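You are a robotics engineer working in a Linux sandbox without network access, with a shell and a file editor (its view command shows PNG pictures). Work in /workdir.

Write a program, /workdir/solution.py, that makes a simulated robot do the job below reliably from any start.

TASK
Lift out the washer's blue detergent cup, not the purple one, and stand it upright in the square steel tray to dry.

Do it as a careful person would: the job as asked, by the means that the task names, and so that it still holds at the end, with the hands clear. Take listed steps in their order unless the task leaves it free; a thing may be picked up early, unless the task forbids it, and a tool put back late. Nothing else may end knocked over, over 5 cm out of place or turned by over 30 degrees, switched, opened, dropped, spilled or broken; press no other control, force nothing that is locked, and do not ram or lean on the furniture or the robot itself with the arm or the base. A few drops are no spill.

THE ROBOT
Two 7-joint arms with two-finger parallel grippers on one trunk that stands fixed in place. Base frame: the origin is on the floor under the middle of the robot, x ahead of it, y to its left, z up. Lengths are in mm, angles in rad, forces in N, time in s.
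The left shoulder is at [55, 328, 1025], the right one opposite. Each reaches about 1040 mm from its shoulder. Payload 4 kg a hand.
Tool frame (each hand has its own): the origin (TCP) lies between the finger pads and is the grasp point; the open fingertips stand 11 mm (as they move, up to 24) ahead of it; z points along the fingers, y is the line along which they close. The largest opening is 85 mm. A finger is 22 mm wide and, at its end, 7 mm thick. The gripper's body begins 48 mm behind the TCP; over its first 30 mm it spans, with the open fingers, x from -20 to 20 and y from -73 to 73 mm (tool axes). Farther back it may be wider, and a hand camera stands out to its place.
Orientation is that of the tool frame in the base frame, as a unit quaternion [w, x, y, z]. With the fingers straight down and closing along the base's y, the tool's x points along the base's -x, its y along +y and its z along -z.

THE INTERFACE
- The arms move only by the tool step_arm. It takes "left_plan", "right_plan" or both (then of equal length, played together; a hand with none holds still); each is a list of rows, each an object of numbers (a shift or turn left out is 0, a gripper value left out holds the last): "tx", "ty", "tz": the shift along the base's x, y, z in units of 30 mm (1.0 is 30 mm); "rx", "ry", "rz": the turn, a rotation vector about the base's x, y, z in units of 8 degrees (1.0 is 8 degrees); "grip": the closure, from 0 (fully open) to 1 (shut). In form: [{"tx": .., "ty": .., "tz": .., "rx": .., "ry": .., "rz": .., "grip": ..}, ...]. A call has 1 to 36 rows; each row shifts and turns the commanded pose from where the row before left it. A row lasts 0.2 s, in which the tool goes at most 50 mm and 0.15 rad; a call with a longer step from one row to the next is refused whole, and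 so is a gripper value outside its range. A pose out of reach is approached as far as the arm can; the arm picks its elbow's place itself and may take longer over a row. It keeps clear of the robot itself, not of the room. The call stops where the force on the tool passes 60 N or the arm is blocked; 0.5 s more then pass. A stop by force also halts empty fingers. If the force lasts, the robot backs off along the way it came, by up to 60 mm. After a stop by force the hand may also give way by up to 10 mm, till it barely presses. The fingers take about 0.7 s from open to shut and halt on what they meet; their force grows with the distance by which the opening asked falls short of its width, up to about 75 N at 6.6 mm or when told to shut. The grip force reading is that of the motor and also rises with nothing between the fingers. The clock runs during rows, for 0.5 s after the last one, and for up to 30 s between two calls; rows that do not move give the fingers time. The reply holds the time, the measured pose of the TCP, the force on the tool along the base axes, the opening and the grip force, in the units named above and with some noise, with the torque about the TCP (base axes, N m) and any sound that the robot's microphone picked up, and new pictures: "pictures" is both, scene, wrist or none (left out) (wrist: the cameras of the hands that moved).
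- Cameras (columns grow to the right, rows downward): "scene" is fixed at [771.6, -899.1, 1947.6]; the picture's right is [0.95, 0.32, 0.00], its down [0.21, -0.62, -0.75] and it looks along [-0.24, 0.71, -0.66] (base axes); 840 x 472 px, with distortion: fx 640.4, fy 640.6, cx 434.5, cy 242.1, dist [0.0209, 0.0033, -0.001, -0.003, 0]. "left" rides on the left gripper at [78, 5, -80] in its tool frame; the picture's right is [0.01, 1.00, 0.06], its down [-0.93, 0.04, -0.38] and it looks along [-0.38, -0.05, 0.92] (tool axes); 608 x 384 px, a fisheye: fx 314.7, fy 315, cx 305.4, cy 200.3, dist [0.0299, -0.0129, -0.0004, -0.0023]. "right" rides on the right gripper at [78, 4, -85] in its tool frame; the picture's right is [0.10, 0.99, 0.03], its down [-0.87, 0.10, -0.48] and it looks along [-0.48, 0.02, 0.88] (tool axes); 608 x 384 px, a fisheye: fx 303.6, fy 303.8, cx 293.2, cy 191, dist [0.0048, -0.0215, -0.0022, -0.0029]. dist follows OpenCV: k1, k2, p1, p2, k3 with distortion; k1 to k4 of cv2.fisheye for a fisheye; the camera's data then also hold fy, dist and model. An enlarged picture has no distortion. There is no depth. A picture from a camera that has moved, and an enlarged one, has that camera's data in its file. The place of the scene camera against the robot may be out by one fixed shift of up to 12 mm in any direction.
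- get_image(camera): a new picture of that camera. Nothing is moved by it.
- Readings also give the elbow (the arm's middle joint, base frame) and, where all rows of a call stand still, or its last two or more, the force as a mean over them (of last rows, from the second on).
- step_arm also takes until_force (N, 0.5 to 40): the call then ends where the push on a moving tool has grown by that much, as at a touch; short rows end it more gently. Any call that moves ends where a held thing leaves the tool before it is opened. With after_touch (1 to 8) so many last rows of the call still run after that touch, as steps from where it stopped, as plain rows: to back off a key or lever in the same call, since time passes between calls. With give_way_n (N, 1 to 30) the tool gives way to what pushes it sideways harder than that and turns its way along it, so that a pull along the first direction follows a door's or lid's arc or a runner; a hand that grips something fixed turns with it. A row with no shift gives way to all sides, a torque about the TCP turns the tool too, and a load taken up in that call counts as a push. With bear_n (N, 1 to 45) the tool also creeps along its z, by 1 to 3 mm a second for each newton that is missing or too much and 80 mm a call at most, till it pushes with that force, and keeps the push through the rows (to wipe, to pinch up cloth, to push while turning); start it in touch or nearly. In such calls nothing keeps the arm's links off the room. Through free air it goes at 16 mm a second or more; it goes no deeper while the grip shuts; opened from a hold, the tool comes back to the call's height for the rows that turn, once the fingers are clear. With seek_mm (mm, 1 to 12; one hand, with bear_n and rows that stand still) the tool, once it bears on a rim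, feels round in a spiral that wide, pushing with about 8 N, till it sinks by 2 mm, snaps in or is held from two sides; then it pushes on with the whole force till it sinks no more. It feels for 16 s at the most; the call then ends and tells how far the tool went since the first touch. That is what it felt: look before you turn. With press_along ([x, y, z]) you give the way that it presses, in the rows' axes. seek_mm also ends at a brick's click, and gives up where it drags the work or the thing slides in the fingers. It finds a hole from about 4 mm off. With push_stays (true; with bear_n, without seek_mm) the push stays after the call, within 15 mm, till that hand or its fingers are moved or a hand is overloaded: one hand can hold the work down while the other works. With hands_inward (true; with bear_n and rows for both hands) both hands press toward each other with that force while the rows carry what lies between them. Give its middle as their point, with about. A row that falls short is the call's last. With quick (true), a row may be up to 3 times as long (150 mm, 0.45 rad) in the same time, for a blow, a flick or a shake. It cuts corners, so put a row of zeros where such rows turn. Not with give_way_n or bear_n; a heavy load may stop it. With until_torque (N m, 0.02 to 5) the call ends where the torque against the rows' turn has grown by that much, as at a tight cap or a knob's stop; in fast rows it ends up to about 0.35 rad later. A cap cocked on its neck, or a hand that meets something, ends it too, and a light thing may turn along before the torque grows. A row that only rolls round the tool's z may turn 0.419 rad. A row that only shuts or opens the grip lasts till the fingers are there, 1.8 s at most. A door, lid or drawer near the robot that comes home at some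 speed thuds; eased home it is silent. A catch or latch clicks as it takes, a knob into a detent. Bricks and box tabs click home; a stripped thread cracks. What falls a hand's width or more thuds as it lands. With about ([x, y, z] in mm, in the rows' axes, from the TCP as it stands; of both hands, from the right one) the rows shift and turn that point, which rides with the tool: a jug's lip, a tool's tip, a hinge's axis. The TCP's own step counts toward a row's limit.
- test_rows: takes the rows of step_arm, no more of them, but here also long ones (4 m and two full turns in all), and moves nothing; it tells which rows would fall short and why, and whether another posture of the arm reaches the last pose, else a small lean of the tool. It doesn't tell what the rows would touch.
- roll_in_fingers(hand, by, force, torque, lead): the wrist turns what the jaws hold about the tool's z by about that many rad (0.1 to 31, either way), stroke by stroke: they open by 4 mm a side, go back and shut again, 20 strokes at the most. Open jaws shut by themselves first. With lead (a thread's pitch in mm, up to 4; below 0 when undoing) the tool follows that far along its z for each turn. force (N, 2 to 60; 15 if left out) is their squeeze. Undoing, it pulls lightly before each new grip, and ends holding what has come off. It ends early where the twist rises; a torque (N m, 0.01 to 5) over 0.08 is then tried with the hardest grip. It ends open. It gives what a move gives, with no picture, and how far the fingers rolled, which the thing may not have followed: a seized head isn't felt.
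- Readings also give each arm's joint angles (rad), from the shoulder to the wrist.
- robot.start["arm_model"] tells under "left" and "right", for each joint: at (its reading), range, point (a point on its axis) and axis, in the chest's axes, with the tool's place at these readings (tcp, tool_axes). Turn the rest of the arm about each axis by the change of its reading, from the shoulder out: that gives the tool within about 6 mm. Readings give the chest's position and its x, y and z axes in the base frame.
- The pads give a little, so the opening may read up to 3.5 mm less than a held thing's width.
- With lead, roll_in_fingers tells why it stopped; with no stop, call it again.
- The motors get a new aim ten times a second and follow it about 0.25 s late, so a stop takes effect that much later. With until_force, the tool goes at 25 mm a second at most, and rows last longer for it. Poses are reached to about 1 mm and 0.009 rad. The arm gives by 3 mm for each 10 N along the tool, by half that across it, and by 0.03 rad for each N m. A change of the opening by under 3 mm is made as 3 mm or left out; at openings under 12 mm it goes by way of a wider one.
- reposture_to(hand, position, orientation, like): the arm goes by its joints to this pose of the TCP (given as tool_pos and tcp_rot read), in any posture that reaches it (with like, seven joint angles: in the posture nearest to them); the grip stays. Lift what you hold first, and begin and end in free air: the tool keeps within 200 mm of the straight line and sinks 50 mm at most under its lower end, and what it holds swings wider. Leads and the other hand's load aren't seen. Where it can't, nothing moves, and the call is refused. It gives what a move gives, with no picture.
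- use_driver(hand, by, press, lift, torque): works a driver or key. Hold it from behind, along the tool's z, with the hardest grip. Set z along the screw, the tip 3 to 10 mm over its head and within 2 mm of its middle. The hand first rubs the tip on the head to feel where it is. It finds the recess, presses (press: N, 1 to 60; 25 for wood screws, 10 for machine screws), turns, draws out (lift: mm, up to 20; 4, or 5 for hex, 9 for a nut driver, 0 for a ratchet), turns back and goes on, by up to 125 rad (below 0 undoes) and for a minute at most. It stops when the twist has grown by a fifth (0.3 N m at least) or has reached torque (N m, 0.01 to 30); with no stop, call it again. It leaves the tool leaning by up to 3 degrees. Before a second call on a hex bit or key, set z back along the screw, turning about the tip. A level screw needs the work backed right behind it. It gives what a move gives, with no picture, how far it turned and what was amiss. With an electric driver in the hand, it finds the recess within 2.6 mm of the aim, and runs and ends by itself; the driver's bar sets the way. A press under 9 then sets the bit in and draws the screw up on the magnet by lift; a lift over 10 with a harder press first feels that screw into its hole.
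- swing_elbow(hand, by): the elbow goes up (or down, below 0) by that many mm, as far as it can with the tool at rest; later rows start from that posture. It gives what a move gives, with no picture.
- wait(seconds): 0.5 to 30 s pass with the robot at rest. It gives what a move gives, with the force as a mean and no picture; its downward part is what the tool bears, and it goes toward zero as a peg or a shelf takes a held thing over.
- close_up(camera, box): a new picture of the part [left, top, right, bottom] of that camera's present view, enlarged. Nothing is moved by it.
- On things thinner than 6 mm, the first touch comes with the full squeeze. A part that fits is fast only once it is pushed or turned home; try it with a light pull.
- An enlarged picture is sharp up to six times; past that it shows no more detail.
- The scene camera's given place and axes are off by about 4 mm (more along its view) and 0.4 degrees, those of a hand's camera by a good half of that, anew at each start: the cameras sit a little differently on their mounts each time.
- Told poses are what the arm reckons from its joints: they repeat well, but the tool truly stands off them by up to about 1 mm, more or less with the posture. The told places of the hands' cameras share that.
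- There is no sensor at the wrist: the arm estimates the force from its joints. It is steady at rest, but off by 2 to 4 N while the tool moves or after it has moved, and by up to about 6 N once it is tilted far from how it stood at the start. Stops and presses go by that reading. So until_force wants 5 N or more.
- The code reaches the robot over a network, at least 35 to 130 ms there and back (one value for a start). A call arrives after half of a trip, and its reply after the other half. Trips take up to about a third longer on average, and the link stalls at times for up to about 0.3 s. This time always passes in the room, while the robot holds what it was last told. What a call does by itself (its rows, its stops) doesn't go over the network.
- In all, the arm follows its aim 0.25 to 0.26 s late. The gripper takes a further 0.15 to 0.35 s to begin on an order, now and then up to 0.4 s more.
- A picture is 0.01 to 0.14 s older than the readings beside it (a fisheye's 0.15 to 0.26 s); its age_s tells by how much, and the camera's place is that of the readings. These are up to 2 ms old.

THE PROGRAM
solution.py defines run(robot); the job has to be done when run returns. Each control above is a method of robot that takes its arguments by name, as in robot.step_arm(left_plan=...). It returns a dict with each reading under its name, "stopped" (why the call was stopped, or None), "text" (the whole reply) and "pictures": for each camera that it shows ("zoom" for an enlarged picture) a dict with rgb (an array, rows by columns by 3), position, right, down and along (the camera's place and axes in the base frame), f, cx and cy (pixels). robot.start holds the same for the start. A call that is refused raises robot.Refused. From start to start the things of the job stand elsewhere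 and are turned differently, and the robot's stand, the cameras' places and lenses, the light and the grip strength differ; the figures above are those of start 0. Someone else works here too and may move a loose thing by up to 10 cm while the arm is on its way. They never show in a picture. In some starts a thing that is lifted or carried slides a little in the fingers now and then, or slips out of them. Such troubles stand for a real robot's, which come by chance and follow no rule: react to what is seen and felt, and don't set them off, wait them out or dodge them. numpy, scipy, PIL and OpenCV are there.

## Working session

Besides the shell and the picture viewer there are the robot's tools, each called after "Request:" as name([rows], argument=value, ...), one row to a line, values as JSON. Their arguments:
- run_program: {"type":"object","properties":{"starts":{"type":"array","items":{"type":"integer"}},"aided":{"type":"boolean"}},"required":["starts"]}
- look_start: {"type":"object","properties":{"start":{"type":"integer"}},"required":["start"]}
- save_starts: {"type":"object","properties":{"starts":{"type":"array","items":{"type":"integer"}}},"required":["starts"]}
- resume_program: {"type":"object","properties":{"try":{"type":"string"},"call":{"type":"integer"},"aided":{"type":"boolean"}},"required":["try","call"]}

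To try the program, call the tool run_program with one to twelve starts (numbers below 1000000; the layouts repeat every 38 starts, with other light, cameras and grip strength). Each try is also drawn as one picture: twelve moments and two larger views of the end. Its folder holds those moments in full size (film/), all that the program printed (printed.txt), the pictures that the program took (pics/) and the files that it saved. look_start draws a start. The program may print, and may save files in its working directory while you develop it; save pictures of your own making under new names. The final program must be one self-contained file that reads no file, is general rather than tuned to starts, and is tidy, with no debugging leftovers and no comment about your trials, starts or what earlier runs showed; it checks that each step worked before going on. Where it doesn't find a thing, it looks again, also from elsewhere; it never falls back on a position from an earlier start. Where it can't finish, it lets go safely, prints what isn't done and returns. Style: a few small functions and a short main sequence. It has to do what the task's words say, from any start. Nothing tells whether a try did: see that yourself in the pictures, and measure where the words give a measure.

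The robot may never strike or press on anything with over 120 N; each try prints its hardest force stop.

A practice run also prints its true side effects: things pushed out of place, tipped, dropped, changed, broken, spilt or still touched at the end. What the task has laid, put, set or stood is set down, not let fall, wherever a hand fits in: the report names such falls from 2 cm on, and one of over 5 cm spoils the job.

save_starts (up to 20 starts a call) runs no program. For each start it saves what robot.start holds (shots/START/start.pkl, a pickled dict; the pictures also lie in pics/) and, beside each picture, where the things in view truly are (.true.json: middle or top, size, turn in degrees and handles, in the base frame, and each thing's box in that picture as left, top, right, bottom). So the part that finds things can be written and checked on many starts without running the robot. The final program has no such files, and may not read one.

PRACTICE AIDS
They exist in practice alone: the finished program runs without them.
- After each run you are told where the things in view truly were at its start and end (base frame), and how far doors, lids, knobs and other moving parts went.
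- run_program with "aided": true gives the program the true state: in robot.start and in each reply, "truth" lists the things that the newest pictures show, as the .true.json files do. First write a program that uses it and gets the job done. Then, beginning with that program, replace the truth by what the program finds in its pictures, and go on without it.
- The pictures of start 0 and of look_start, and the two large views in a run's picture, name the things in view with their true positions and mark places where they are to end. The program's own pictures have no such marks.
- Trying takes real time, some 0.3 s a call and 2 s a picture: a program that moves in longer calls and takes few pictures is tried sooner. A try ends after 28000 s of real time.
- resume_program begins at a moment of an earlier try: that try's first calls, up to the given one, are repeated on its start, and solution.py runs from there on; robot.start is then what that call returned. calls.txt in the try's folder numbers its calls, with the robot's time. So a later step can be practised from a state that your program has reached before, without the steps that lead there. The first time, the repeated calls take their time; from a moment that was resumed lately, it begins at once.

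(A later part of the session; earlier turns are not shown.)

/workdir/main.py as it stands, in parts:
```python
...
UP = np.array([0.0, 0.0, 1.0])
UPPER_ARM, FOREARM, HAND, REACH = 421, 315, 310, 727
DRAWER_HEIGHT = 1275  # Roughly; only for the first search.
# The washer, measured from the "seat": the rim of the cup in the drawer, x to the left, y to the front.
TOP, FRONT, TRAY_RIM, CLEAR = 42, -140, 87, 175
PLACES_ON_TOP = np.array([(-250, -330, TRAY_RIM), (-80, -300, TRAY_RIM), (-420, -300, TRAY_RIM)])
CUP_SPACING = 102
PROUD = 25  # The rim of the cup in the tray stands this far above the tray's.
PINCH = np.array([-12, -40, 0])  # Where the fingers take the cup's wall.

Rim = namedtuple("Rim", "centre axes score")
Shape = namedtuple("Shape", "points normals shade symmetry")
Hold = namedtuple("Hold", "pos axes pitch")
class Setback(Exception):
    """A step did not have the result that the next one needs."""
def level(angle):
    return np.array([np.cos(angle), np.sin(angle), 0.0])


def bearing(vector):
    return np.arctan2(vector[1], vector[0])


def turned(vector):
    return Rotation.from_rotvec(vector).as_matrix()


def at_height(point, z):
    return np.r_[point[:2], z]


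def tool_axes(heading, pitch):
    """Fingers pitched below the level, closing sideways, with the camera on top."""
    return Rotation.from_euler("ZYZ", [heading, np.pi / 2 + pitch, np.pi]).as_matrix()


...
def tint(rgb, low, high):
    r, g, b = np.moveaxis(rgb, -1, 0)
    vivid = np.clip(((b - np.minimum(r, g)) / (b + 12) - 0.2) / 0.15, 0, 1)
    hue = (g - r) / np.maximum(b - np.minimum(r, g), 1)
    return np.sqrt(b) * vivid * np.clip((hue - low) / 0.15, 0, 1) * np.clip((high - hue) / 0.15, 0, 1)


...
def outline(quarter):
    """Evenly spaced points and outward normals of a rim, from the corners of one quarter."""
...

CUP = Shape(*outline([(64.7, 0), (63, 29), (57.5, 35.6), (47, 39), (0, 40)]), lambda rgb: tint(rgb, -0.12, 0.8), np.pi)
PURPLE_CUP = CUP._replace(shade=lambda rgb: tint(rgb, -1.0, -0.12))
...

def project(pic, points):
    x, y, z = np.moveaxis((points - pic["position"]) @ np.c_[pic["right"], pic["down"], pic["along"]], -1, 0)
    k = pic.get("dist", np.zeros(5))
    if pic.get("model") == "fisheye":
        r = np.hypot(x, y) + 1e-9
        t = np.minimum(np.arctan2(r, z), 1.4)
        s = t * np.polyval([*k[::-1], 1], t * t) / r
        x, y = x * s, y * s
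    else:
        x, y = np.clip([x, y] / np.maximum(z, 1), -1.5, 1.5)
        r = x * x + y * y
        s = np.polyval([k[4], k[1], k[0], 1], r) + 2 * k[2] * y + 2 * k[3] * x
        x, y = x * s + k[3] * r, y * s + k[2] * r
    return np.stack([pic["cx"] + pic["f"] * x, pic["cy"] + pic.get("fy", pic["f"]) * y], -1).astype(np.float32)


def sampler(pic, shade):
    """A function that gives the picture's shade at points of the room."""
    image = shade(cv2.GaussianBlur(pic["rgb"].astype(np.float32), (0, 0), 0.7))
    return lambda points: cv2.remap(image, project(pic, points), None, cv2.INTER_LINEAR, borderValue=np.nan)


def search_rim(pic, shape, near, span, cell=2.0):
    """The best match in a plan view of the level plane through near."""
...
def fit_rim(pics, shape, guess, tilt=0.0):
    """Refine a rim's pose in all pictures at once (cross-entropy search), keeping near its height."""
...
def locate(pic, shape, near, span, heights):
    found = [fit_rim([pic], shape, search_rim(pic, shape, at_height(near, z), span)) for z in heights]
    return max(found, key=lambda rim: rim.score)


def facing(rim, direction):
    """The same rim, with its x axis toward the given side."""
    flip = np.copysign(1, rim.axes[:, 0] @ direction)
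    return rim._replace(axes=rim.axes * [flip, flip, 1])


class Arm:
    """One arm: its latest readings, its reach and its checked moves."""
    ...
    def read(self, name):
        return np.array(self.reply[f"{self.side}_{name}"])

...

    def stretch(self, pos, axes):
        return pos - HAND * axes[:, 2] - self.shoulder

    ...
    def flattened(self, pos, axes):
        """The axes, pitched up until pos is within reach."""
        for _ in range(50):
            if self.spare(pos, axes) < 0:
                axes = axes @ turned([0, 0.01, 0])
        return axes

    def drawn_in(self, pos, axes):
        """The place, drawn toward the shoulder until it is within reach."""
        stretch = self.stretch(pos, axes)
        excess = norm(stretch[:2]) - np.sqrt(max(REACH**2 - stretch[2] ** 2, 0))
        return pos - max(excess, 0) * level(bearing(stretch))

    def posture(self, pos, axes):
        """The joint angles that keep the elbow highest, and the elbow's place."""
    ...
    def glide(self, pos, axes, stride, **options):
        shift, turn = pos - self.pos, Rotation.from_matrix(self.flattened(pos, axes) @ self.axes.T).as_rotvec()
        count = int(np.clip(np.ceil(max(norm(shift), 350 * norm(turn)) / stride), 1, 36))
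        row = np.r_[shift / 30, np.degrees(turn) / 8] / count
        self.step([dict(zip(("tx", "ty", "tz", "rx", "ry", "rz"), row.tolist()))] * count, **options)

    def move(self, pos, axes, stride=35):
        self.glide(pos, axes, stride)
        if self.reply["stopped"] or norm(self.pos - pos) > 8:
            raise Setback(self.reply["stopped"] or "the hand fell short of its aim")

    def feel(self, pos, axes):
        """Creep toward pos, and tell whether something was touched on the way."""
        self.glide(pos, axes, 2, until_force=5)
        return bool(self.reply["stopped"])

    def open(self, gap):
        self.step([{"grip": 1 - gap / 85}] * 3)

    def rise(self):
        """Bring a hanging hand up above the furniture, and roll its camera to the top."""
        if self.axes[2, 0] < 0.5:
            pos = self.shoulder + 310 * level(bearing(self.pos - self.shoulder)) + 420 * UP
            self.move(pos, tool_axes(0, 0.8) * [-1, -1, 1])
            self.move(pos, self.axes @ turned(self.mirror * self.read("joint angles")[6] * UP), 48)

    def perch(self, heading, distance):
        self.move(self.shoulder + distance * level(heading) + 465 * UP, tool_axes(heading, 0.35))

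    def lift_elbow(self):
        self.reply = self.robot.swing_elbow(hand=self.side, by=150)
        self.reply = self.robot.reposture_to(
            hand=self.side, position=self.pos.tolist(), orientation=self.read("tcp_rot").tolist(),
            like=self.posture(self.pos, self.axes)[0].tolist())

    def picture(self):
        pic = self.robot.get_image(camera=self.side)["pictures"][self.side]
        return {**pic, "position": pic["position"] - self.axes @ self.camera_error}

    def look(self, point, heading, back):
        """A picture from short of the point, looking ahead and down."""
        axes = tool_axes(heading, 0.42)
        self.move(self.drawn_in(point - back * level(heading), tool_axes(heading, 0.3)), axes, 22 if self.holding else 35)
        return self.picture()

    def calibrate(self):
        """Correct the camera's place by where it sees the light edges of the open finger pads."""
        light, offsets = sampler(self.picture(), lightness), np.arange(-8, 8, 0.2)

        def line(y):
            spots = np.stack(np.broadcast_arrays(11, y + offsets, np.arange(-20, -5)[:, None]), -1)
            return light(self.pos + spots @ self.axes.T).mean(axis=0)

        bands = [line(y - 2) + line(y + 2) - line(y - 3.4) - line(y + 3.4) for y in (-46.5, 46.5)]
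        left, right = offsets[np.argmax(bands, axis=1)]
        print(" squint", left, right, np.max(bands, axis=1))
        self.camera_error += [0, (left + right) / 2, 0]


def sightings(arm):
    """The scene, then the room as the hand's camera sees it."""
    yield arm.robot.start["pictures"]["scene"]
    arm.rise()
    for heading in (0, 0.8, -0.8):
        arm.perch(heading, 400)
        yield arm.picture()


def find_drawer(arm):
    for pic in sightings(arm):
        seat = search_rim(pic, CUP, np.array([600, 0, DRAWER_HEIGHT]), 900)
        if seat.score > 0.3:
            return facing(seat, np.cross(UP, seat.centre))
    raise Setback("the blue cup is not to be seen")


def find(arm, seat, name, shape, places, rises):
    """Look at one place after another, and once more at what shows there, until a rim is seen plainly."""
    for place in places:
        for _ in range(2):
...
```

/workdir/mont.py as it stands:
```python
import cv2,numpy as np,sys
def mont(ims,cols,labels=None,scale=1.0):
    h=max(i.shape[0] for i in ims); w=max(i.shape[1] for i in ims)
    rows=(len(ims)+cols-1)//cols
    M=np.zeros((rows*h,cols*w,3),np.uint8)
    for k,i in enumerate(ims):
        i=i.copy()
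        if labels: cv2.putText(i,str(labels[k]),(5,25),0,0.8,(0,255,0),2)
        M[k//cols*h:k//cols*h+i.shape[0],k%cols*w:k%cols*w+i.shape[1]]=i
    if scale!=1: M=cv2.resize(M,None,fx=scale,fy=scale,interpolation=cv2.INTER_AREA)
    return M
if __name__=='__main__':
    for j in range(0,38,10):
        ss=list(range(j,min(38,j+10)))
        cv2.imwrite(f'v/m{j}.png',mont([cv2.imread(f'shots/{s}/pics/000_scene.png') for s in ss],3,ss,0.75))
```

```bash
cd /workdir && for s in 62; do echo == $s; cut -c1-190 runs/015_start$s/log.txt | sed -e 's/ purple .*t[0-9]* INHAND/ INHAND/' -e 's/ purple.*//' | head -90; done; echo; cut -c1-170 runs/015_start1011/log.txt | head -20
```

```text
== 62
1 move/rise t 5.2 [ 370.4 -335.5 1445.4] h0 p46 gap 85.3 F [1.3 0.6 0.7] q [ 1.5 -0.4  0.4  1.   0.9  1.9  2.6] 
2 move/rise t 9.8 [ 371.1 -335.4 1445.1] h0 p46 gap 85.3 F [3.3 0.5 0.5] q [ 0.9 -0.3  0.3  1.   0.5  1.7  0.2] 
3 move/perch t 12.0 [ 622.7 -285.3 1490.4] h5 p20 gap 85.3 F [3.5 0.5 1.1] q [ 0.9 -0.   0.8  1.1  0.   0.8 -0. ] 
4 lift_elbow/<module> t 12.9 [ 622.4 -285.  1490.5] h5 p20 gap 85.3 F [4.  0.4 0.1] q [ 0.9 -0.   0.8  1.1  0.1  0.8 -0. ] 
5 lift_elbow/<module> t 15.9 [ 622.2 -285.2 1490.6] h5 p20 gap 85.3 F [2.3 1.6 1.7] q [ 0.3 -0.   0.3  1.1 -0.   0.8  0. ] 
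6 PIC calibrate/<module> cup [ 579.   -8. 1247.] y-92 t0 tray [ 846.  -70. 1344.] y103 t0
 squint 2.20000000000001 2.6000000000000085 [11.5 11.8]
7 move/look t 18.2 [ 459.4  -75.  1449.3] h33 p24 gap 85.3 F [1.9 0.5 0.8] q [ 0.5 -0.2 -0.   1.3 -0.   0.9  0. ] 
8 PIC look/find cup [ 579.   -8. 1247.] y-92 t0 tray [ 846.  -70. 1344.] y103 t0
    fit deter 1 [ 586.3   -7.6 1262.1] yaw 88.1 tilt 0.0 score 0.46 err [  6.4  -3.6 -17.9] yaw 0.1 truetilt 0
    fit deter 1 [ 570.7  -10.3 1283.2] yaw 89.1 tilt 0.0 score 0.42 err [-8.2  2.5  3.2] yaw 1.1 truetilt 0
    fit deter 1 [ 570.   -10.5 1284.7] yaw 89.3 tilt 0.0 score 0.43 err [-8.9  2.7  4.7] yaw 1.3 truetilt 0
9 move/look t 22.1 [ 769.5 -279.4 1438.3] h4 p24 gap 85.3 F [3.1 2.2 0.8] q [ 0.2  0.4  0.3  0.7 -0.2  0.9  0.1] 
10 PIC look/find cup [ 579.   -8. 1247.] y-92 t0 tray [ 846.  -70. 1344.] y103 t0
    fit steel 1 [ 870.3  -55.1 1349.2] yaw 13.5 tilt 0.0 score 0.31 err [ 25.3  13.2 -17.3] yaw 0.5 truetilt 0
11 move/look t 24.4 [ 737.4  -99.7 1435.7] h19 p24 gap 85.3 F [5.  1.  0.3] q [ 0.5  0.4  0.3  0.7 -0.2  0.9  0.1] 
12 PIC look/find cup [ 579.   -8. 1247.] y-92 t0 tray [ 846.  -70. 1344.] y103 t0
    fit steel 1 [ 877.9  -77.5 1345.6] yaw 14.0 tilt 0.0 score 0.39 err [ 27.9 -17.3 -20.9] yaw 1.0 truetilt 0
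13 move/look t 28.1 [ 585.3 -134.9 1437.1] h88 p17 gap 85.3 F [ 0.8 -0.6  1.1] q [-0.2  0.7 -0.3  0.3 -1.1  1.8  1. ] 
14 PIC look/look_closely cup [ 579.   -8. 1247.] y-92 t0 tray [ 846.  -70. 1344.] y103 t0
15 move/look t 29.6 [ 602.8  -92.9 1321.6] h88 p24 gap 85.3 F [2.  0.  1.8] q [-0.2  0.6 -0.2  0.8 -1.   1.7  1.4] 
16 PIC look/look_closely cup [ 579.   -8. 1247.] y-92 t0 tray [ 846.  -70. 1344.] y103 t0
    fit deter 2 [ 578.2  -13.1 1281.4] yaw 88.9 tilt 0.0 score 0.52 err [-5.1  0.7  1.4] yaw 0.9 truetilt 0
    fit softe 2 [ 679.1  -16.2 1281.6] yaw 88.5 tilt 0.0 score 0.48 err [-5.2  1.8  1.6] yaw 0.5 truetilt 0
17 open/grip t 32.2 [ 603.   -93.1 1321.3] h88 p24 gap 13.9 F [ 1.8 -0.1  0.2] q [-0.2  0.6 -0.2  0.8 -1.   1.7  1.3] 
18 move/grip t 33.6 [ 617.7  -25.3 1311.6] h89 p24 gap 13.9 F [ 1.4 -1.4  0.8] q [-0.   0.6 -0.2  0.7 -1.   1.6  1.3] 
19 feel/grip t 37.9 [ 617.   -25.3 1282.2] h89 p24 gap 13.9 F [-0.1 -1.8  2.1] q [-0.1  0.6 -0.2  0.8 -1.   1.5  1.4] STOP stopped in row 19 (right hand): the force on the tool changed by as
20 move/grip t 38.7 [ 617.5  -26.7 1284.4] h89 p23 gap 13.6 F [ 0.7 -1.8 -0.7] q [-0.1  0.6 -0.2  0.8 -1.   1.5  1.4] 
21 feel/grip t 40.1 [ 616.8  -26.  1282.1] h89 p23 gap 13.6 F [ 1.8 -1.7  2. ] q [-0.1  0.6 -0.2  0.9 -1.   1.5  1.4] STOP stopped in row 4 (right hand): the force on the tool changed by as 
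pitch 24 crowding 1.1 touch -1.1 -1.2
22 move/grip t 40.9 [ 616.9  -26.1 1283. ] h89 p24 gap 13.6 F [ 2.6 -0.4  1.7] q [-0.1  0.6 -0.2  0.8 -1.   1.5  1.4] 
23 open/grip t 42.6 [ 617.1  -26.3 1284. ] h89 p24 gap 5.1 F [-0.9  0.5  2.3] q [-0.1  0.6 -0.2  0.8 -1.   1.5  1.4] 
24 move/lift t 44.0 [ 620.4  -25.8 1338.2] h89 p24 gap 5.1 F [ 0.9  0.6 -0.8] q [-0.   0.7 -0.2  0.6 -1.   1.6  1.2] 
25 move/lift t 45.2 [ 620.3  -27.2 1378.8] h89 p21 gap 5.1 F [ 0.9 -0.9 -1.3] q [-0.   0.7 -0.3  0.3 -1.   1.7  1.1] 
26 move/lift t 47.1 [ 619.8  -26.4 1458.2] h89 p7 gap 5.1 F [ 0.7 -0.9 -1.1] q [-0.1  0.8 -0.4  0.3 -1.1  1.6  1. ] 
27 move/place t 52.5 [ 865.8 -119.7 1458.2] h9 p11 gap 5.1 F [ 1.3 -1.2  1.4] q [ 0.4  0.7  0.5  0.3 -0.3  0.8 -0.1] 
28 PIC place/<module> cup [ 881.  -78. 1424.] y-167 t13 tray [ 846.  -70. 1344.] y103 t0 INHAND [-29.  -38.8  28.1]
    fit steel 1 [ 999.7  -13.1 1338.4] yaw 21.4 tilt 0.0 score 0.14 err [160.9  31.4 -28.1] yaw 8.4 truetilt 0
the tray is not where it was
29 move/look t 54.6 [ 742.8 -119.2 1438.9] h18 p24 gap 5.1 F [2.1 1.  2. ] q [ 0.5  0.4  0.5  0.7 -0.4  0.9  0.1] 
30 PIC look/find cup [ 745.  -77. 1401.] y-159 t2 tray [ 846.  -70. 1344.] y103 t0 INHAND [-28.8 -39.4  29. ]
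    fit steel 1 [ 866.9  -73.7 1350.8] yaw 13.1 tilt 0.0 score 0.37 err [ 18.8  -9.9 -15.7] yaw 0.1 truetilt 0
31 move/place t 57.2 [ 857.5 -117.5 1454.3] h10 p14 gap 5.1 F [3.8 1.7 0.2] q [ 0.4  0.7  0.5  0.3 -0.4  0.9 -0. ] 
32 PIC place/<module> cup [ 870.  -74. 1420.] y-166 t11 tray [ 846.  -70. 1344.] y103 t0 INHAND [-28.6 -40.5  27.6]
    fit steel 1 [ 991.4    4.  1350.3] yaw 16.0 tilt 0.0 score 0.14 err [156.3  46.8 -16.2] yaw 3.0 truetilt 0
the tray is not where it was
33 move/look t 59.3 [ 731.3 -115.9 1438.9] h17 p24 gap 5.1 F [2.8 1.9 1.6] q [ 0.5  0.3  0.5  0.8 -0.3  0.9  0.1] 
34 PIC look/find cup [ 733.  -74. 1401.] y-159 t2 tray [ 846.  -70. 1344.] y103 t0 INHAND [-29.  -39.5  28.3]
    fit steel 1 [ 864.7  -72.  1350.9] yaw 14.0 tilt 0.0 score 0.36 err [ 17.3  -7.5 -15.6] yaw 1.0 truetilt 0
35 move/place t 61.8 [ 861.7 -114.1 1455.9] h10 p12 gap 5.1 F [ 4.1  0.7 -1. ] q [ 0.4  0.7  0.6  0.3 -0.4  0.8 -0. ] 
36 PIC place/<module> cup [ 876.  -71. 1421.] y-166 t12 tray [ 846.  -70. 1344.] y103 t0 INHAND [-29.2 -40.   28.7]
    fit steel 1 [ 976.2    7.7 1353.9] yaw 7.7 tilt 0.0 score 0.10 err [141.9  53.5 -12.6] yaw -5.3 truetilt 0
the tray is not where it was
37 move/look t 64.0 [ 730.7 -114.4 1438.4] h18 p24 gap 5.1 F [3.8 0.1 2.5] q [ 0.6  0.3  0.5  0.8 -0.3  0.9  0.1] 
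38 PIC look/find cup [ 732.  -72. 1401.] y-159 t2 tray [ 846.  -70. 1344.] y103 t0 INHAND [-28.6 -39.8  28.2]
    fit steel 1 [ 868.9  -73.2 1349.4] yaw 13.6 tilt 0.0 score 0.35 err [ 20.8 -10.2 -17.1] yaw 0.6 truetilt 0
39 move/look t 65.3 [ 735.6 -115.2 1437.9] h18 p24 gap 5.1 F [ 1.3 -0.6  4.8] q [ 0.5  0.4  0.5  0.7 -0.3  0.9  0.1] 
40 PIC look/find cup [ 737.  -73. 1401.] y-159 t1 tray [ 846.  -70. 1344.] y103 t0 INHAND [-28.3 -39.5  28. ]
    fit steel 1 [ 877.8  -75.2 1344.8] yaw 13.5 tilt 0.0 score 0.36 err [ 28.7 -14.7 -21.7] yaw 0.5 truetilt 0
41 move/look t 68.1 [ 768.6 -279.5 1434.9] h4 p24 gap 5.1 F [3.7 0.4 1.2] q [ 0.3  0.4  0.5  0.7 -0.4  0.9  0.2] 
42 PIC look/find cup [ 780. -239. 1397.] y-173 t2 tray [ 846.  -70. 1344.] y103 t0 INHAND [-28.3 -40.   28.4]
    fit steel 1 [ 871.5  -56.1 1346.5] yaw 13.6 tilt 0.0 score 0.22 err [ 26.4  12.2 -20. ] yaw 0.6 truetilt 0
43 move/look t 71.0 [ 739.3 -100.7 1436.2] h18 p24 gap 4.8 F [4.9 0.7 1.1] q [ 0.5  0.4  0.5  0.7 -0.3  0.9  0.1] 
44 PIC look/find cup [ 740.  -58. 1398.] y-158 t3 tray [ 851.   72. 1344.] y69 t0 INHAND [-28.9 -40.4  28.5]
    fit steel 1 [ 871.8   87.2 1352.3] yaw 68.2 tilt 0.0 score 0.23 err [ 24.5   7.9 -14.2] yaw -0.8 truetilt 0
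45 move/look t 72.5 [ 748.6 -136.2 1437.9] h16 p24 gap 4.8 F [2.2 0.8 0.6] q [ 0.5  0.4  0.5  0.7 -0.3  0.9  0.1] 
46 PIC look/find cup [ 751.  -94. 1400.] y-161 t3 tray [ 851.   72. 1344.] y69 t0 INHAND [-29. -40.  28.]
    fit steel 1 [ 870.4   89.6 1351.4] yaw 68.1 tilt 0.0 score 0.22 err [ 23.5  11.7 -15.1] yaw -0.9 truetilt 0
47 move/look t 75.6 [ 746.4   26.  1436.4] h28 p24 gap 4.8 F [ 3.3  0.5 -0.8] q [ 0.6  0.6  0.4  0.3 -0.4  1.1  0.1]  heard: thud, thud
48 PIC look/find cup [ 741.   68. 1399.] y-149 t3 tray [351. 501. 148.] y171 t90 INHAND [-28.4 -39.8  28.3]
    fit steel 1 [ 772.3  145.6 1347.7] yaw 37.5 tilt 0.0 score 0.10 err [ 209.6 -509.8 1177.2] yaw -43.5 truetilt 90
49 move/look t 80.9 [ 734.1 -419.5 1436.5] h-8 p24 gap 4.8 F [3.9 0.9 1.1] q [ 0.3  0.3  0.6  0.9 -0.4  0.9  0.2] 
50 PIC look/find cup [ 754. -382. 1398.] y175 t2 tray [300. 521. 119.] y86 t80 INHAND [-29.4 -39.7  29.1]
    fit steel 1 [ 807.8 -461.3 1350.3] yaw 88.5 tilt 0.0 score 0.19 err [ 635.2 -905.2 1208.8] yaw 2.5 truetilt 80
51 move/look t 82.8 [ 669.7 -436.2 1436.4] h-10 p24 gap 4.8 F [ 5.   0.8 -0.7] q [ 0.4  0.1  0.7  1.1 -0.2  0.8  0.1] 
52 PIC look/find cup [ 690. -400. 1398.] y174 t3 tray [300. 521. 119.] y86 t80 INHAND [-29.2 -39.2  28.5]
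    fit steel 1 [ 774.9 -681.  1345. ] yaw 86.8 tilt 0.0 score 0.26 err [  672.9 -1103.4  1203.5] yaw 0.8 truetilt 80
CRASH Traceback (most recent call last):
  File "solution.py", line 514, in run
    try: _run(_R(robot))
         ~~~~^^^^^^^^^^^
  File "solution.py", line 454, in run
    tray = find(arm, seat, "tray", TRAY, [tray.centre] + on_top(seat), [TRAY_RIM])
  File "solution.py", line 297, in find
    raise Setback(f"the {name} is not to be seen")
<run_path>.Setback: the tray is not to be seen


1 move/rise t 5.2 [ 369.1 -334.4 1444.8] h-0 p46 gap 85.3 F [ 1.4  1.1 -1.6] q [ 1.5 -0.4  0.4  1.   0.9  1.9  2.6] 
2 move/rise t 9.8 [ 369.6 -334.7 1445. ] h-1 p46 gap 85.3 F [-1.1  0.4 -1.2] q [ 0.9 -0.3  0.3  1.   0.5  1.7  0.2] 
3 move/perch t 11.8 [ 459.5 -329.2 1489. ] h0 p20 gap 85.3 F [-1.2  2.7 -2.5] q [ 0.7 -0.4  0.2  1.3  0.6  1.1 -0.4] 
4 PIC sightings/find_drawer cup [ 470.  584. 1237.] y-91 t0 tray [ 773.  484. 1335.] y-24 t0 purple [ 572.  583. 1237.] y-91 t0 
5 move/perch t 17.1 [ 339.1  -43.9 1490.8] h46 p20 gap 85.3 F [ 0.1  1.1 -1.1] q [ 1.1 -0.4  0.1  1.3  0.3  1.  -0.2] 
6 PIC sightings/find_drawer cup [ 470.  584. 1237.] y-91 t0 tray [ 773.  484. 1335.] y-24 t0 purple [ 572.  583. 1237.] y-91 t0 
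7 move/perch t 23.7 [ 338.6 -617.2 1489.2] h-46 p20 gap 85.3 F [-1.7  1.6 -0.4] q [ 0.4 -0.5  0.3  1.3  0.9  1.2 -0.6] 
8 PIC sightings/find_drawer cup [ 470.  584. 1237.] y-91 t0 tray [ 773.  484. 1335.] y-24 t0 purple [ 572.  583. 1237.] y-91 t0 
CRASH Traceback (most recent call last):
  File "solution.py", line 514, in run
    try: _run(_R(robot))
         ~~~~^^^^^^^^^^^
  File "solution.py", line 433, in run
    seat = find_drawer(right)
  File "solution.py", line 283, in find_drawer
    raise Setback("the blue cup is not to be seen")
<run_path>.Setback: the blue cup is not to be seen
```

```bash
cd /workdir && cat > lg.sh <<'E'
#!/bin/bash
sed -e 's/ purple .*t[0-9]* INHAND/ INHAND/' -e 's/ purple.*//' -e 's/ q \[[^]]*\]//' -e 's/stopped in //' -e 's/ (.* hand): the force.*//' -e 's/ truetilt 0//' -e 's/ tilt 0.0//' runs/$1/log.txt | cut -c1-200
E
chmod +x lg.sh; ./lg.sh 015_start29 | grep -B12 -A1 "^pitch"; echo; ./lg.sh 015_start23 | grep -A22 "^set down"; python3 -c "
import cv2
from mont import mont
im=cv2.imread('shots/1011/pics/000_scene.png');cv2.imwrite('v/a.png',im)"
```

```text
    fit steel 1 [ 867.9  -29.9 1352.8] yaw 46.6 score 0.59 err [ 3.4  1.  -2.7] yaw 0.6
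13 move/look t 26.2 [ 703.3  145.7 1438. ] h52 p17 gap 85.3 F [ 0.5 -0.9  2. ] 
14 PIC look/look_closely cup [ 765.  260. 1235.] y-128 t0 tray [ 865.  -32. 1333.] y-134 t0
15 move/look t 27.7 [ 730.6  183.4 1323.8] h53 p24 gap 85.3 F [1.3 0.1 1.8] 
16 PIC look/look_closely cup [ 765.  260. 1235.] y-128 t0 tray [ 865.  -32. 1333.] y-134 t0
    fit deter 2 [ 767.3  262.3 1262.3] yaw 52.5 score 0.42 err [ 3.2 -0.4 -5.7] yaw 0.5
    fit softe 2 [ 851.2  201.4 1258.8] yaw 52.4 score 0.25 err [ 7.3 -2.3 -9.2] yaw 0.4
17 open/grip t 30.2 [ 730.6  183.8 1323.6] h53 p24 gap 13.5 F [ 0.4 -0.1  2.4] 
18 move/grip t 31.9 [ 791.   228.3 1295.7] h53 p15 gap 13.5 F [0.4 0.  2.4] 
19 feel/grip t 35.0 [ 791.7  227.9 1279.3] h52 p15 gap 13.5 F [-0.2 -0.7  0.8] STOP row 13
20 move/grip t 36.1 [ 791.   228.6 1280. ] h53 p17 gap 13.5 F [ 0.8 -1.3  1.7] 
21 feel/grip t 38.2 [ 791.8  228.2 1273.7] h52 p17 gap 13.5 F [0.4 0.6 2.6] STOP row 8
pitch 17 crowding 0.0 touch 11.6 6.0
22 move/grip t 39.1 [ 791.6  228.8 1275.2] h53 p17 gap 13.5 F [0.5 0.8 0.5] 

set down 19.5
59 open/set_down t 103.3 [ 777.3  442.4 1395.6] h12 p30 gap 17.9 F [ 1.4 -3.1  0.8] 
60 move/get_clear t 104.4 [ 777.5  441.9 1429.1] h12 p30 gap 17.9 F [ 2.6 -3.5 -1.8] 
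61 open/get_clear t 106.4 [ 777.4  441.7 1429.1] h12 p30 gap 84.9 F [ 1.6 -3.8  0.4] 
62 move/look t 108.2 [ 638.5  420.1 1428. ] h9 p24 gap 84.9 F [ 1.3 -5.8  0.7] 
63 PIC look/find cup [ 782.  484. 1349.] y-170 t0 tray [ 774.  484. 1335.] y-24 t0
    fit deter 1 [ 888.4  498.3 1256.2] yaw 7.7 score 0.27 err [ 107.3   -2.  -125.8] yaw -2.3
    fit deter 1 [ 782.6  484.9 1382. ] yaw 10.6 score 0.59 err [0.8 0.8 0. ] yaw 0.6
64 move/look t 109.7 [ 642.7  454.5 1429.4] h12 p24 gap 84.9 F [ 1.  -5.6  0.8] 
65 PIC look/find cup [ 782.  484. 1349.] y-170 t0 tray [ 774.  484. 1335.] y-24 t0
    fit steel 1 [ 783.2  496.  1342.8] yaw 66.1 score 0.39 err [ 11.4   9.9 -14.7] yaw 0.1
66 move/look t 111.2 [ 658.3  441.3 1481.7] h11 p24 gap 84.9 F [ 1.3 -3.7  0.2] 
67 PIC look/look_closely cup [ 782.  484. 1349.] y-170 t0 tray [ 774.  484. 1335.] y-24 t0
68 move/look t 112.2 [ 703.   450.5 1441.7] h10 p24 gap 84.9 F [ 0.9 -4.1  1.5] 
69 PIC look/look_closely cup [ 782.  484. 1349.] y-170 t0 tray [ 774.  484. 1335.] y-24 t0
    fit deter 2 [ 781.8  484.4 1383.9] yaw 10.6 score 0.68 err [-0.1  0.5  1.9] yaw 0.6
    fit softe 2 [ 789.5  383.8 1383.9] yaw 16.7 score -0.00 err [ 177.9 -235.2  113.9] yaw -72.3
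70 open/grip t 114.8 [ 702.7  450.3 1441.8] h10 p24 gap 13.6 F [ 1.8 -4.9  1.2] 
71 move/grip t 116.5 [ 777.2  443.  1411.1] h11 p30 gap 13.6 F [ 3.2 -3.3  0.6] 
72 feel/grip t 121.3 [ 776.6  442.1 1373.3] h11 p30 gap 13.6 F [ 1.7 -3.6  3.8] 
73 move/grip t 122.2 [ 778.3  443.3 1372.8] h11 p30 gap 13.6 F [ 2.1 -4.7  2.1] 
74 feel/grip t 123.1 [ 776.4  442.6 1373.1] h10 p30 gap 13.6 F [ 1.7 -4.9  2.3] 
pitch 30 crowding 0.0 touch -9.7 -9.9
```

View /workdir/v/a.png

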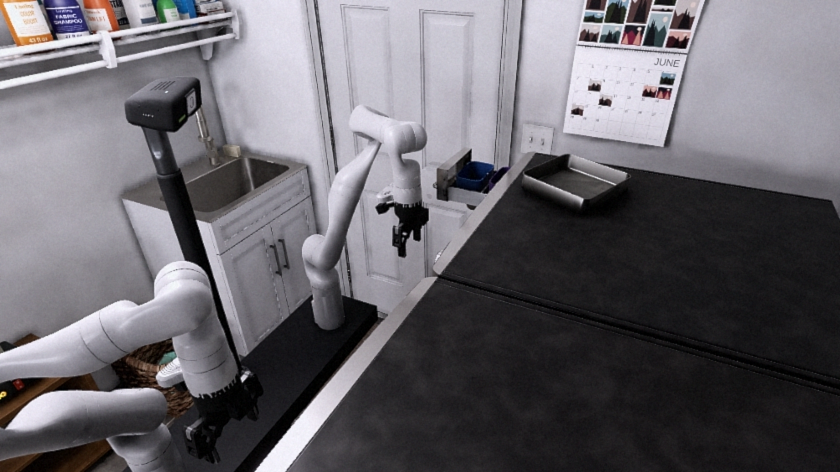

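```bash
cd /workdir && python3 - <<'E'
import re,glob,numpy as np
np.set_printoptions(precision=1,suppress=True,linewidth=200)
X=[]
for f in sorted(glob.glob('runs/01[1234]_*/log.txt')):
    t=open(f).read()
    m=re.search(r'squint \[([^]]*)\]',t); e=re.search(r'cup 2 \[[^]]*\] yaw (\S+) .*err \[([^]]*)\]',t)
    if m and e:
        l,r=map(float,m[1].split()); er=np.array(e[2].split(),float); y=np.radians(float(e[1])); 
        if np.degrees(y)>120: y-=np.pi
        X.append((r-l,er[0]*np.cos(y)+er[1]*np.sin(y),-er[0]*np.sin(y)+er[1]*np.cos(y),er[2]))
X=np.array(X);print(X[np.argsort(X[:,0])].T)
for k in (1,2,3):
    p=np.polyfit(X[:,0],X[:,k],1);print(k,p.round(2),X[:,k].std().round(2),(X[:,k]-np.polyval(p,X[:,0])).std().round(2))
E
```

```text
[[-3.4 -2.6 -1.6 -1.6 -1.  -0.6 -0.2 -0.2  0.2  1.   1.2  2.4  2.4  2.6  2.8  3.   3.4  4. ]
 [-1.3 -1.1 -1.8  2.2  0.6 -0.9 -0.7  3.1 -6.   0.1  0.4  1.8 -3.2 -4.1 -2.9 -0.6 -2.  -0.6]
 [-0.1  0.2 -1.  -0.  -0.5  0.7 -0.4 -0.7  0.6  1.   1.2  0.6 -0.3  1.6 -0.7  1.1  1.2  0.6]
 [-7.  -5.  -2.3  0.2 -1.6 -1.7  0.5 -5.2  2.4  0.7  0.8 -0.8  2.9  5.1  2.3  0.5  2.8  4.8]]
1 [-0.2 -0.8] 2.18 2.14
2 [0.2 0.2] 0.77 0.68
3 [ 1.2 -0.8] 3.25 1.91
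```

```bash
cd /workdir && python3 - <<'E'
s=open('main.py').read()
i=s.index('    def look(self, point, heading, back):')
s=s[:i]+'''    def look(self, point, heading, back):
        """A picture from short of the point, looking ahead and down, and past the cup if it is held."""
        axes = tool_axes(heading, 0.42)
        pos = point - back * level(heading) - 65 * self.holding * axes[:, 1]
        self.move(self.drawn_in(pos, tool_axes(heading, 0.33)), axes)
        return self.picture()

    def calibrate(self):
        """Correct the camera's place by where it sees the light edges of the open finger pads."""
        pic, offsets, pad = self.picture(), np.arange(-8, 8, 0.2), 46.8
        light = sampler(pic, lightness)

        def line(y):
            spots = np.stack(np.broadcast_arrays(11, y + offsets, np.arange(-20, -5)[:, None]), -1)
            return light(self.pos + spots @ self.axes.T).mean(axis=0)

        bands = [line(y - 2) + line(y + 2) - line(y - 3.4) - line(y + 3.4) for y in (-pad, pad)]
        left, right = offsets[np.argmax(bands, axis=1)]
        print(" squint", left, right, np.max(bands, axis=1))
        sight = (pic["position"] - self.pos) @ self.axes - [11, 0, -13]
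        self.camera_error += [0, (left + right) / 2, 0] + sight * (right - left) / (2 * pad)


# Finding the drawer, the cup and the tray.

def spot_drawer(robot, arm):
    """The seat, roughly: from the scene, a close-up of it, or else with the hand raised to look."""
    pic = robot.start["pictures"]["scene"]
    for camera in (arm.side, "scene", None):
        seat = search_rim(pic, CUP, np.array([600, 0, DRAWER_HEIGHT]), 900)
        seat = max(seat, search_rim(scene_close_up(robot, seat.centre), CUP, seat.centre, 80), key=lambda rim: rim.score)
        if seat.score > 0.3:
            return facing(seat, np.cross(UP, seat.centre))
        if camera:
            arm.perch(0.3, 400)
            pic = robot.get_image(camera=camera)["pictures"][camera]
    raise Setback("the blue cup is not to be seen")


def scene_close_up(robot, point):
    whole = robot.start["pictures"]["scene"]
    col, row = np.clip(project(whole, point), 70, np.subtract(whole["rgb"].shape[1::-1], 70)).astype(int).tolist()
    return robot.close_up(camera="scene", box=[col - 70, row - 70, col + 70, row + 70])["pictures"]["zoom"]


def find(arm, seat, shape, likely, rises):
    """Look at the likely places, then along the washer's top, until the rim shows plainly in mid-picture."""
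    for place in [*likely, *(seat.centre + PLACES_ON_TOP @ seat.axes.T)]:
        for _ in range(2):
            pic = arm.look(at_height(place, seat.centre[2] + CLEAR), bearing(place - arm.shoulder), 150)
            rim = locate(pic, shape, place, 280, seat.centre[2] + np.array(rises))
            if rim.score > 0.36 and norm((rim.centre - place)[:2]) < 60:
                return rim
            if rim.score < 0.15:
                break
            place = rim.centre
    raise Setback(f"the {shape.name} is not to be seen")


def look_closely(arm, cup):
    """The cup's exact pose, and by how much the purple cup narrows the gap beside its wall."""
    heading, beside = bearing(cup.axes[:, 0]), -20 * cup.axes[:, 1]
    far = arm.look(at_height(cup.centre + beside, arm.pos[2]), heading, 140)
    cup = facing(locate(far, CUP, cup.centre, 100, cup.centre[2] + np.array([-15, 0, 15])), cup.axes[:, 0])
    if cup.score < 0.36:
        raise Setback("the cup does not stand where it was seen")
    pics = [far, arm.look(cup.centre + beside + 65 * UP, heading, 85)]
    cup = fit_rim(pics, CUP, cup)
    if cup.score < 0.42:
        raise Setback("the two views of the cup disagree")
    purple = fit_rim(pics, PURPLE_CUP, search_rim(pics[1], PURPLE_CUP, cup.centre - CUP_SPACING * cup.axes[:, 1], 24))
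    wall = cup.centre + cup.axes @ PINCH * [0, 1, 1]
    crowding = CUP_SPACING - (cup.centre - purple.centre) @ cup.axes[:, 1]
    return cup, np.clip(crowding, 0, 12) if purple.score > 0.25 else 0


def stands_in(cup, tray):
    rim = (cup.centre + CUP.points @ cup.axes.T - tray.centre) @ tray.axes
    return np.abs(rim[:, :2]).max() < 103 and np.abs(rim[:, 2] - PROUD).max() < 12


# Planning: the washer's top is at the limit of the arm's reach, so the hand lies nearly level.

def pinch_point(pitch):
    """The TCP in the cup's frame, as deep as the rim lets the hand go at this pitch."""
    return PINCH + (15 - 30 * np.sin(pitch)) * UP


def elbow_room(arm, seat, pos, axes):
    """How far the middle lines of the arm's links stay from the washer."""
    elbow = arm.posture(pos, axes)[1]
    links = np.vstack([np.linspace(arm.shoulder, elbow, 15), np.linspace(elbow, pos - HAND * axes[:, 2], 12)])
    _, ahead, height = ((links - seat.centre) @ seat.axes).T
    return np.hypot(np.maximum(ahead - FRONT, 0), np.maximum(height - TOP, 0)).min()


def placings(arm, seat, tray, pitch, room_wanted):
    """Rated places and headings of the hand that stand the cup well inside the tray."""
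    for turn in np.radians(np.arange(-45, 46, 7.5)):
        heading = bearing(tray.centre - arm.shoulder) + turn
        frame, axes, flat = turned(heading * UP), tool_axes(heading, pitch), tool_axes(heading, FLAT)
        for dx, dy in product(np.arange(-28, 29, 7), repeat=2):
            pos = tray.centre + tray.axes @ [dx, dy, PROUD] + frame @ pinch_point(pitch)
            spare = min(arm.spare(pos, axes), arm.spare(pos + 65 * UP, flat))
            if spare >= 0 and np.abs(CUP.points @ frame.T @ tray.axes + [dx, dy, 0]).max() < 83:
                room = elbow_room(arm, seat, pos, axes)
                if room > room_wanted:
                    yield min(room, 110) + 0.4 * min(spare, 40) - 0.5 * np.hypot(dx, dy) - 3 * abs(turn), pos, heading


def plan_placing(arm, seat, tray, steepest):
    """The best placing at the steepest pitch that has one: the steeper, the deeper the fingers bite."""
    for room_wanted, pitch in product((100, 65), np.arange(steepest, 0.17, -0.035)):
        best = max(placings(arm, seat, tray, pitch, room_wanted), key=lambda placing: placing[0], default=None)
        if best:
            return *best[1:], pitch
    raise Setback("the tray is out of reach")


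def way_up(arm, seat, pos, axes):
    """Places above pos, up to the height at which a held cup clears everything on the washer."""
    clear, flat = seat.centre[2] + CLEAR, tool_axes(bearing(axes[:, 2]), FLAT)
    heights = [z for z in (pos[2] + 55, pos[2] + 95) if z < clear - 20] + [clear]
    return [arm.drawn_in(at_height(pos, z), flat) for z in heights]


# The steps of the job.

def get_ready(robot):
    """Find the drawer, and raise the hand that reaches it."""
    right, left = Arm(robot, "right"), Arm(robot, "left")
    seat = spot_drawer(robot, right)
    arm = right if right.spare(seat.centre + seat.axes @ PINCH, seat.axes @ tool_axes(0, 0.2)) > -20 else left
    arm.perch(bearing(seat.centre + seat.axes @ PLACES_ON_TOP[0] - arm.shoulder), 565)
    arm.lift_elbow()
    arm.calibrate()
    return arm, seat


def grip(arm, seat, cup, tray):
    """Feel the fingers down over the cup's wall, ease it off its neighbour and pinch it. Gives the felt rim."""
    cup, crowding = look_closely(arm, facing(cup, cup.centre - arm.shoulder))
    steepest = arm.flattened(cup.centre + cup.axes @ PINCH + 20 * UP, cup.axes @ tool_axes(0, 0.52))
    *_, pitch = plan_placing(arm, seat, tray, np.arcsin(-steepest[2, 2]))
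    axes, aside = cup.axes @ tool_axes(0, pitch), crowding * cup.axes[:, 1]
    pos = cup.centre + cup.axes @ pinch_point(pitch)
    arm.open(STRADDLE)
    arm.move(pos + aside / 2 + 26 * UP, axes, 20)
    arm.feel(pos + aside / 2 - 7 * UP, axes)
    first = arm.pos[2] - pos[2]
    arm.move(at_height(pos + aside, arm.pos[2] + 2), axes, 3)
    touched = arm.feel(pos + aside - 7 * UP, axes)
    felt = arm.pos - pos
    print("pitch %.0f crowding %.1f touch %.1f %.1f" % (np.degrees(pitch), crowding, first, felt[2]), touched)
    if felt[2] > 7:
        raise Setback("the fingers did not get down over the cup's wall")
    arm.move(arm.pos + 1.5 * UP, axes)
    arm.open(0)
    arm.hold = Hold(arm.pos, axes, pitch)
    arm.check_hold()
    return cup._replace(centre=cup.centre + felt)


def get_clear(arm, seat):
    """Raise the hand above everything on the washer; an empty one opens there."""
    axes = arm.axes
    for pos in way_up(arm, seat, arm.pos + 2 * axes[:, 1], axes):
        arm.move(pos, axes, 14)
    if not arm.holding:
        arm.open(85)


def set_down(arm, pos, axes):
    """Lower the cup until it stands, at about the height of pos, and let it go."""
    arm.check_hold()
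    touched = arm.feel(pos - 12 * UP, axes)
    print("set down %.1f" % (arm.pos[2] - pos[2]), touched)
    if arm.holding and arm.pos[2] > pos[2] + 25:
        raise Setback("the cup met something on its way down")
    arm.open(STRADDLE + 4)


def place(arm, seat, tray):
    arm.check_hold()
    pos, heading, pitch = plan_placing(arm, seat, tray, arm.hold.pitch)
    axes = tool_axes(heading, pitch)
    arm.move(way_up(arm, seat, pos, axes)[-1], axes)
    arm.move(pos + 65 * UP, axes, 10)
    set_down(arm, pos, axes)


def put_back(arm, seat):
    pos, axes, _ = arm.hold
    for above in reversed(way_up(arm, seat, pos, axes)):
        arm.move(above, axes, 14)
    set_down(arm, pos, axes)
    get_clear(arm, seat)


def move_cup(arm, seat):
    """Take the cup from wherever it stands to wherever the tray is, until it is seen standing there."""
    cup, tray = seat, find(arm, seat, TRAY, [], TRAY_RIM + np.array([-12, 0, 12]))
    for _ in range(6):
        try:
            if not arm.holding:
                cup = grip(arm, seat, cup, tray)
                if cup.centre[2] < seat.centre[2] + TOP:
                    seat = cup
                get_clear(arm, seat)
            tray = find(arm, seat, TRAY, [tray.centre], [TRAY_RIM])
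            place(arm, seat, tray)
        except Setback as setback:
            print(f"Trying again: {setback}")
        get_clear(arm, seat)
        if not arm.holding:
            cup = find(arm, seat, CUP, [arm.pos + arm.axes @ PINCH, seat.centre], [0, TRAY_RIM + PROUD])
            if cup.centre[2] > tray.centre[2]:
                tray = find(arm, seat, TRAY, [tray.centre], [TRAY_RIM])
                if stands_in(cup, tray):
                    return
    raise Setback("no try succeeded")


def run(robot):
    arm, seat = get_ready(robot)
    move_cup(arm, seat)
    print("done")
    arm.perch(bearing(arm.pos - arm.shoulder), 450)
'''
s=s.replace('    wall = cup.centre + cup.axes @ PINCH * [0, 1, 1]\n','')
s=s.replace('42, -140, 87, 175','42, -140, 87, 195')
s=s.replace('''Rim = namedtuple("Rim"''','''STRADDLE = 13.5  # The opening with which the fingers fit over that wall.
FLAT = 0.08  # The least pitch of the hand.

Rim = namedtuple("Rim"''').replace("cup's wall.\n\nSTRADDLE","cup's wall.\nSTRADDLE")
s=s.replace('"points normals shade symmetry"','"name shade symmetry points normals"')
a=s.index('CUP = Shape(');b=s.index('\n\ndef project')
s=s[:a]+'''CUP = Shape("blue cup", lambda rgb: tint(rgb, -0.12, 0.8), np.pi,
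            *outline([(64.7, 0), (63, 29), (57.5, 35.6), (47, 39), (0, 40)]))
PURPLE_CUP = CUP._replace(name="purple cup", shade=lambda rgb: tint(rgb, -1.0, -0.12))
TRAY = Shape("tray", lightness, np.pi / 2, *outline([(99, 0), (99, 79), (96.3, 89), (89, 96.3), (79, 99), (0, 99)]))
'''+s[b:]
s=s.replace('''    def stretch(self''','''    def check_hold(self):
        if not self.holding:
            raise Setback("the cup is not between the fingers")

    def stretch(self''')
s=s.replace('''    def move(self, pos, axes, stride=35):
        self.glide(pos, axes, stride)''','''    def move(self, pos, axes, stride=35):
        self.glide(pos, axes, min(stride, 22) if self.holding else stride)''')
s=s.replace('''    def open(self, gap):
''','''    def open(self, gap):
        self.hold = None
''')
s=s.replace('''    def rise(self):
        """Bring a hanging hand up above the furniture, and roll its camera to the top."""
''','''    def perch(self, heading, distance):
        """Hold the hand out above the furniture; a hanging one first rises and rolls its camera to the top."""
''').replace('''
    def perch(self, heading, distance):
        self.move(''','''        self.move(''')
open('main.py','w').write(s)
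E
cat main.py dbg.py > solution.py; sed -n '/def perch/,/def lift_elbow/p' main.py; python3 -c "import solution"
```

```text
    def perch(self, heading, distance):
        """Hold the hand out above the furniture; a hanging one first rises and rolls its camera to the top."""
        if self.axes[2, 0] < 0.5:
            pos = self.shoulder + 310 * level(bearing(self.pos - self.shoulder)) + 420 * UP
            self.move(pos, tool_axes(0, 0.8) * [-1, -1, 1])
            self.move(pos, self.axes @ turned(self.mirror * self.read("joint angles")[6] * UP), 48)
        self.move(self.shoulder + distance * level(heading) + 465 * UP, tool_axes(heading, 0.35))

    def lift_elbow(self):
```

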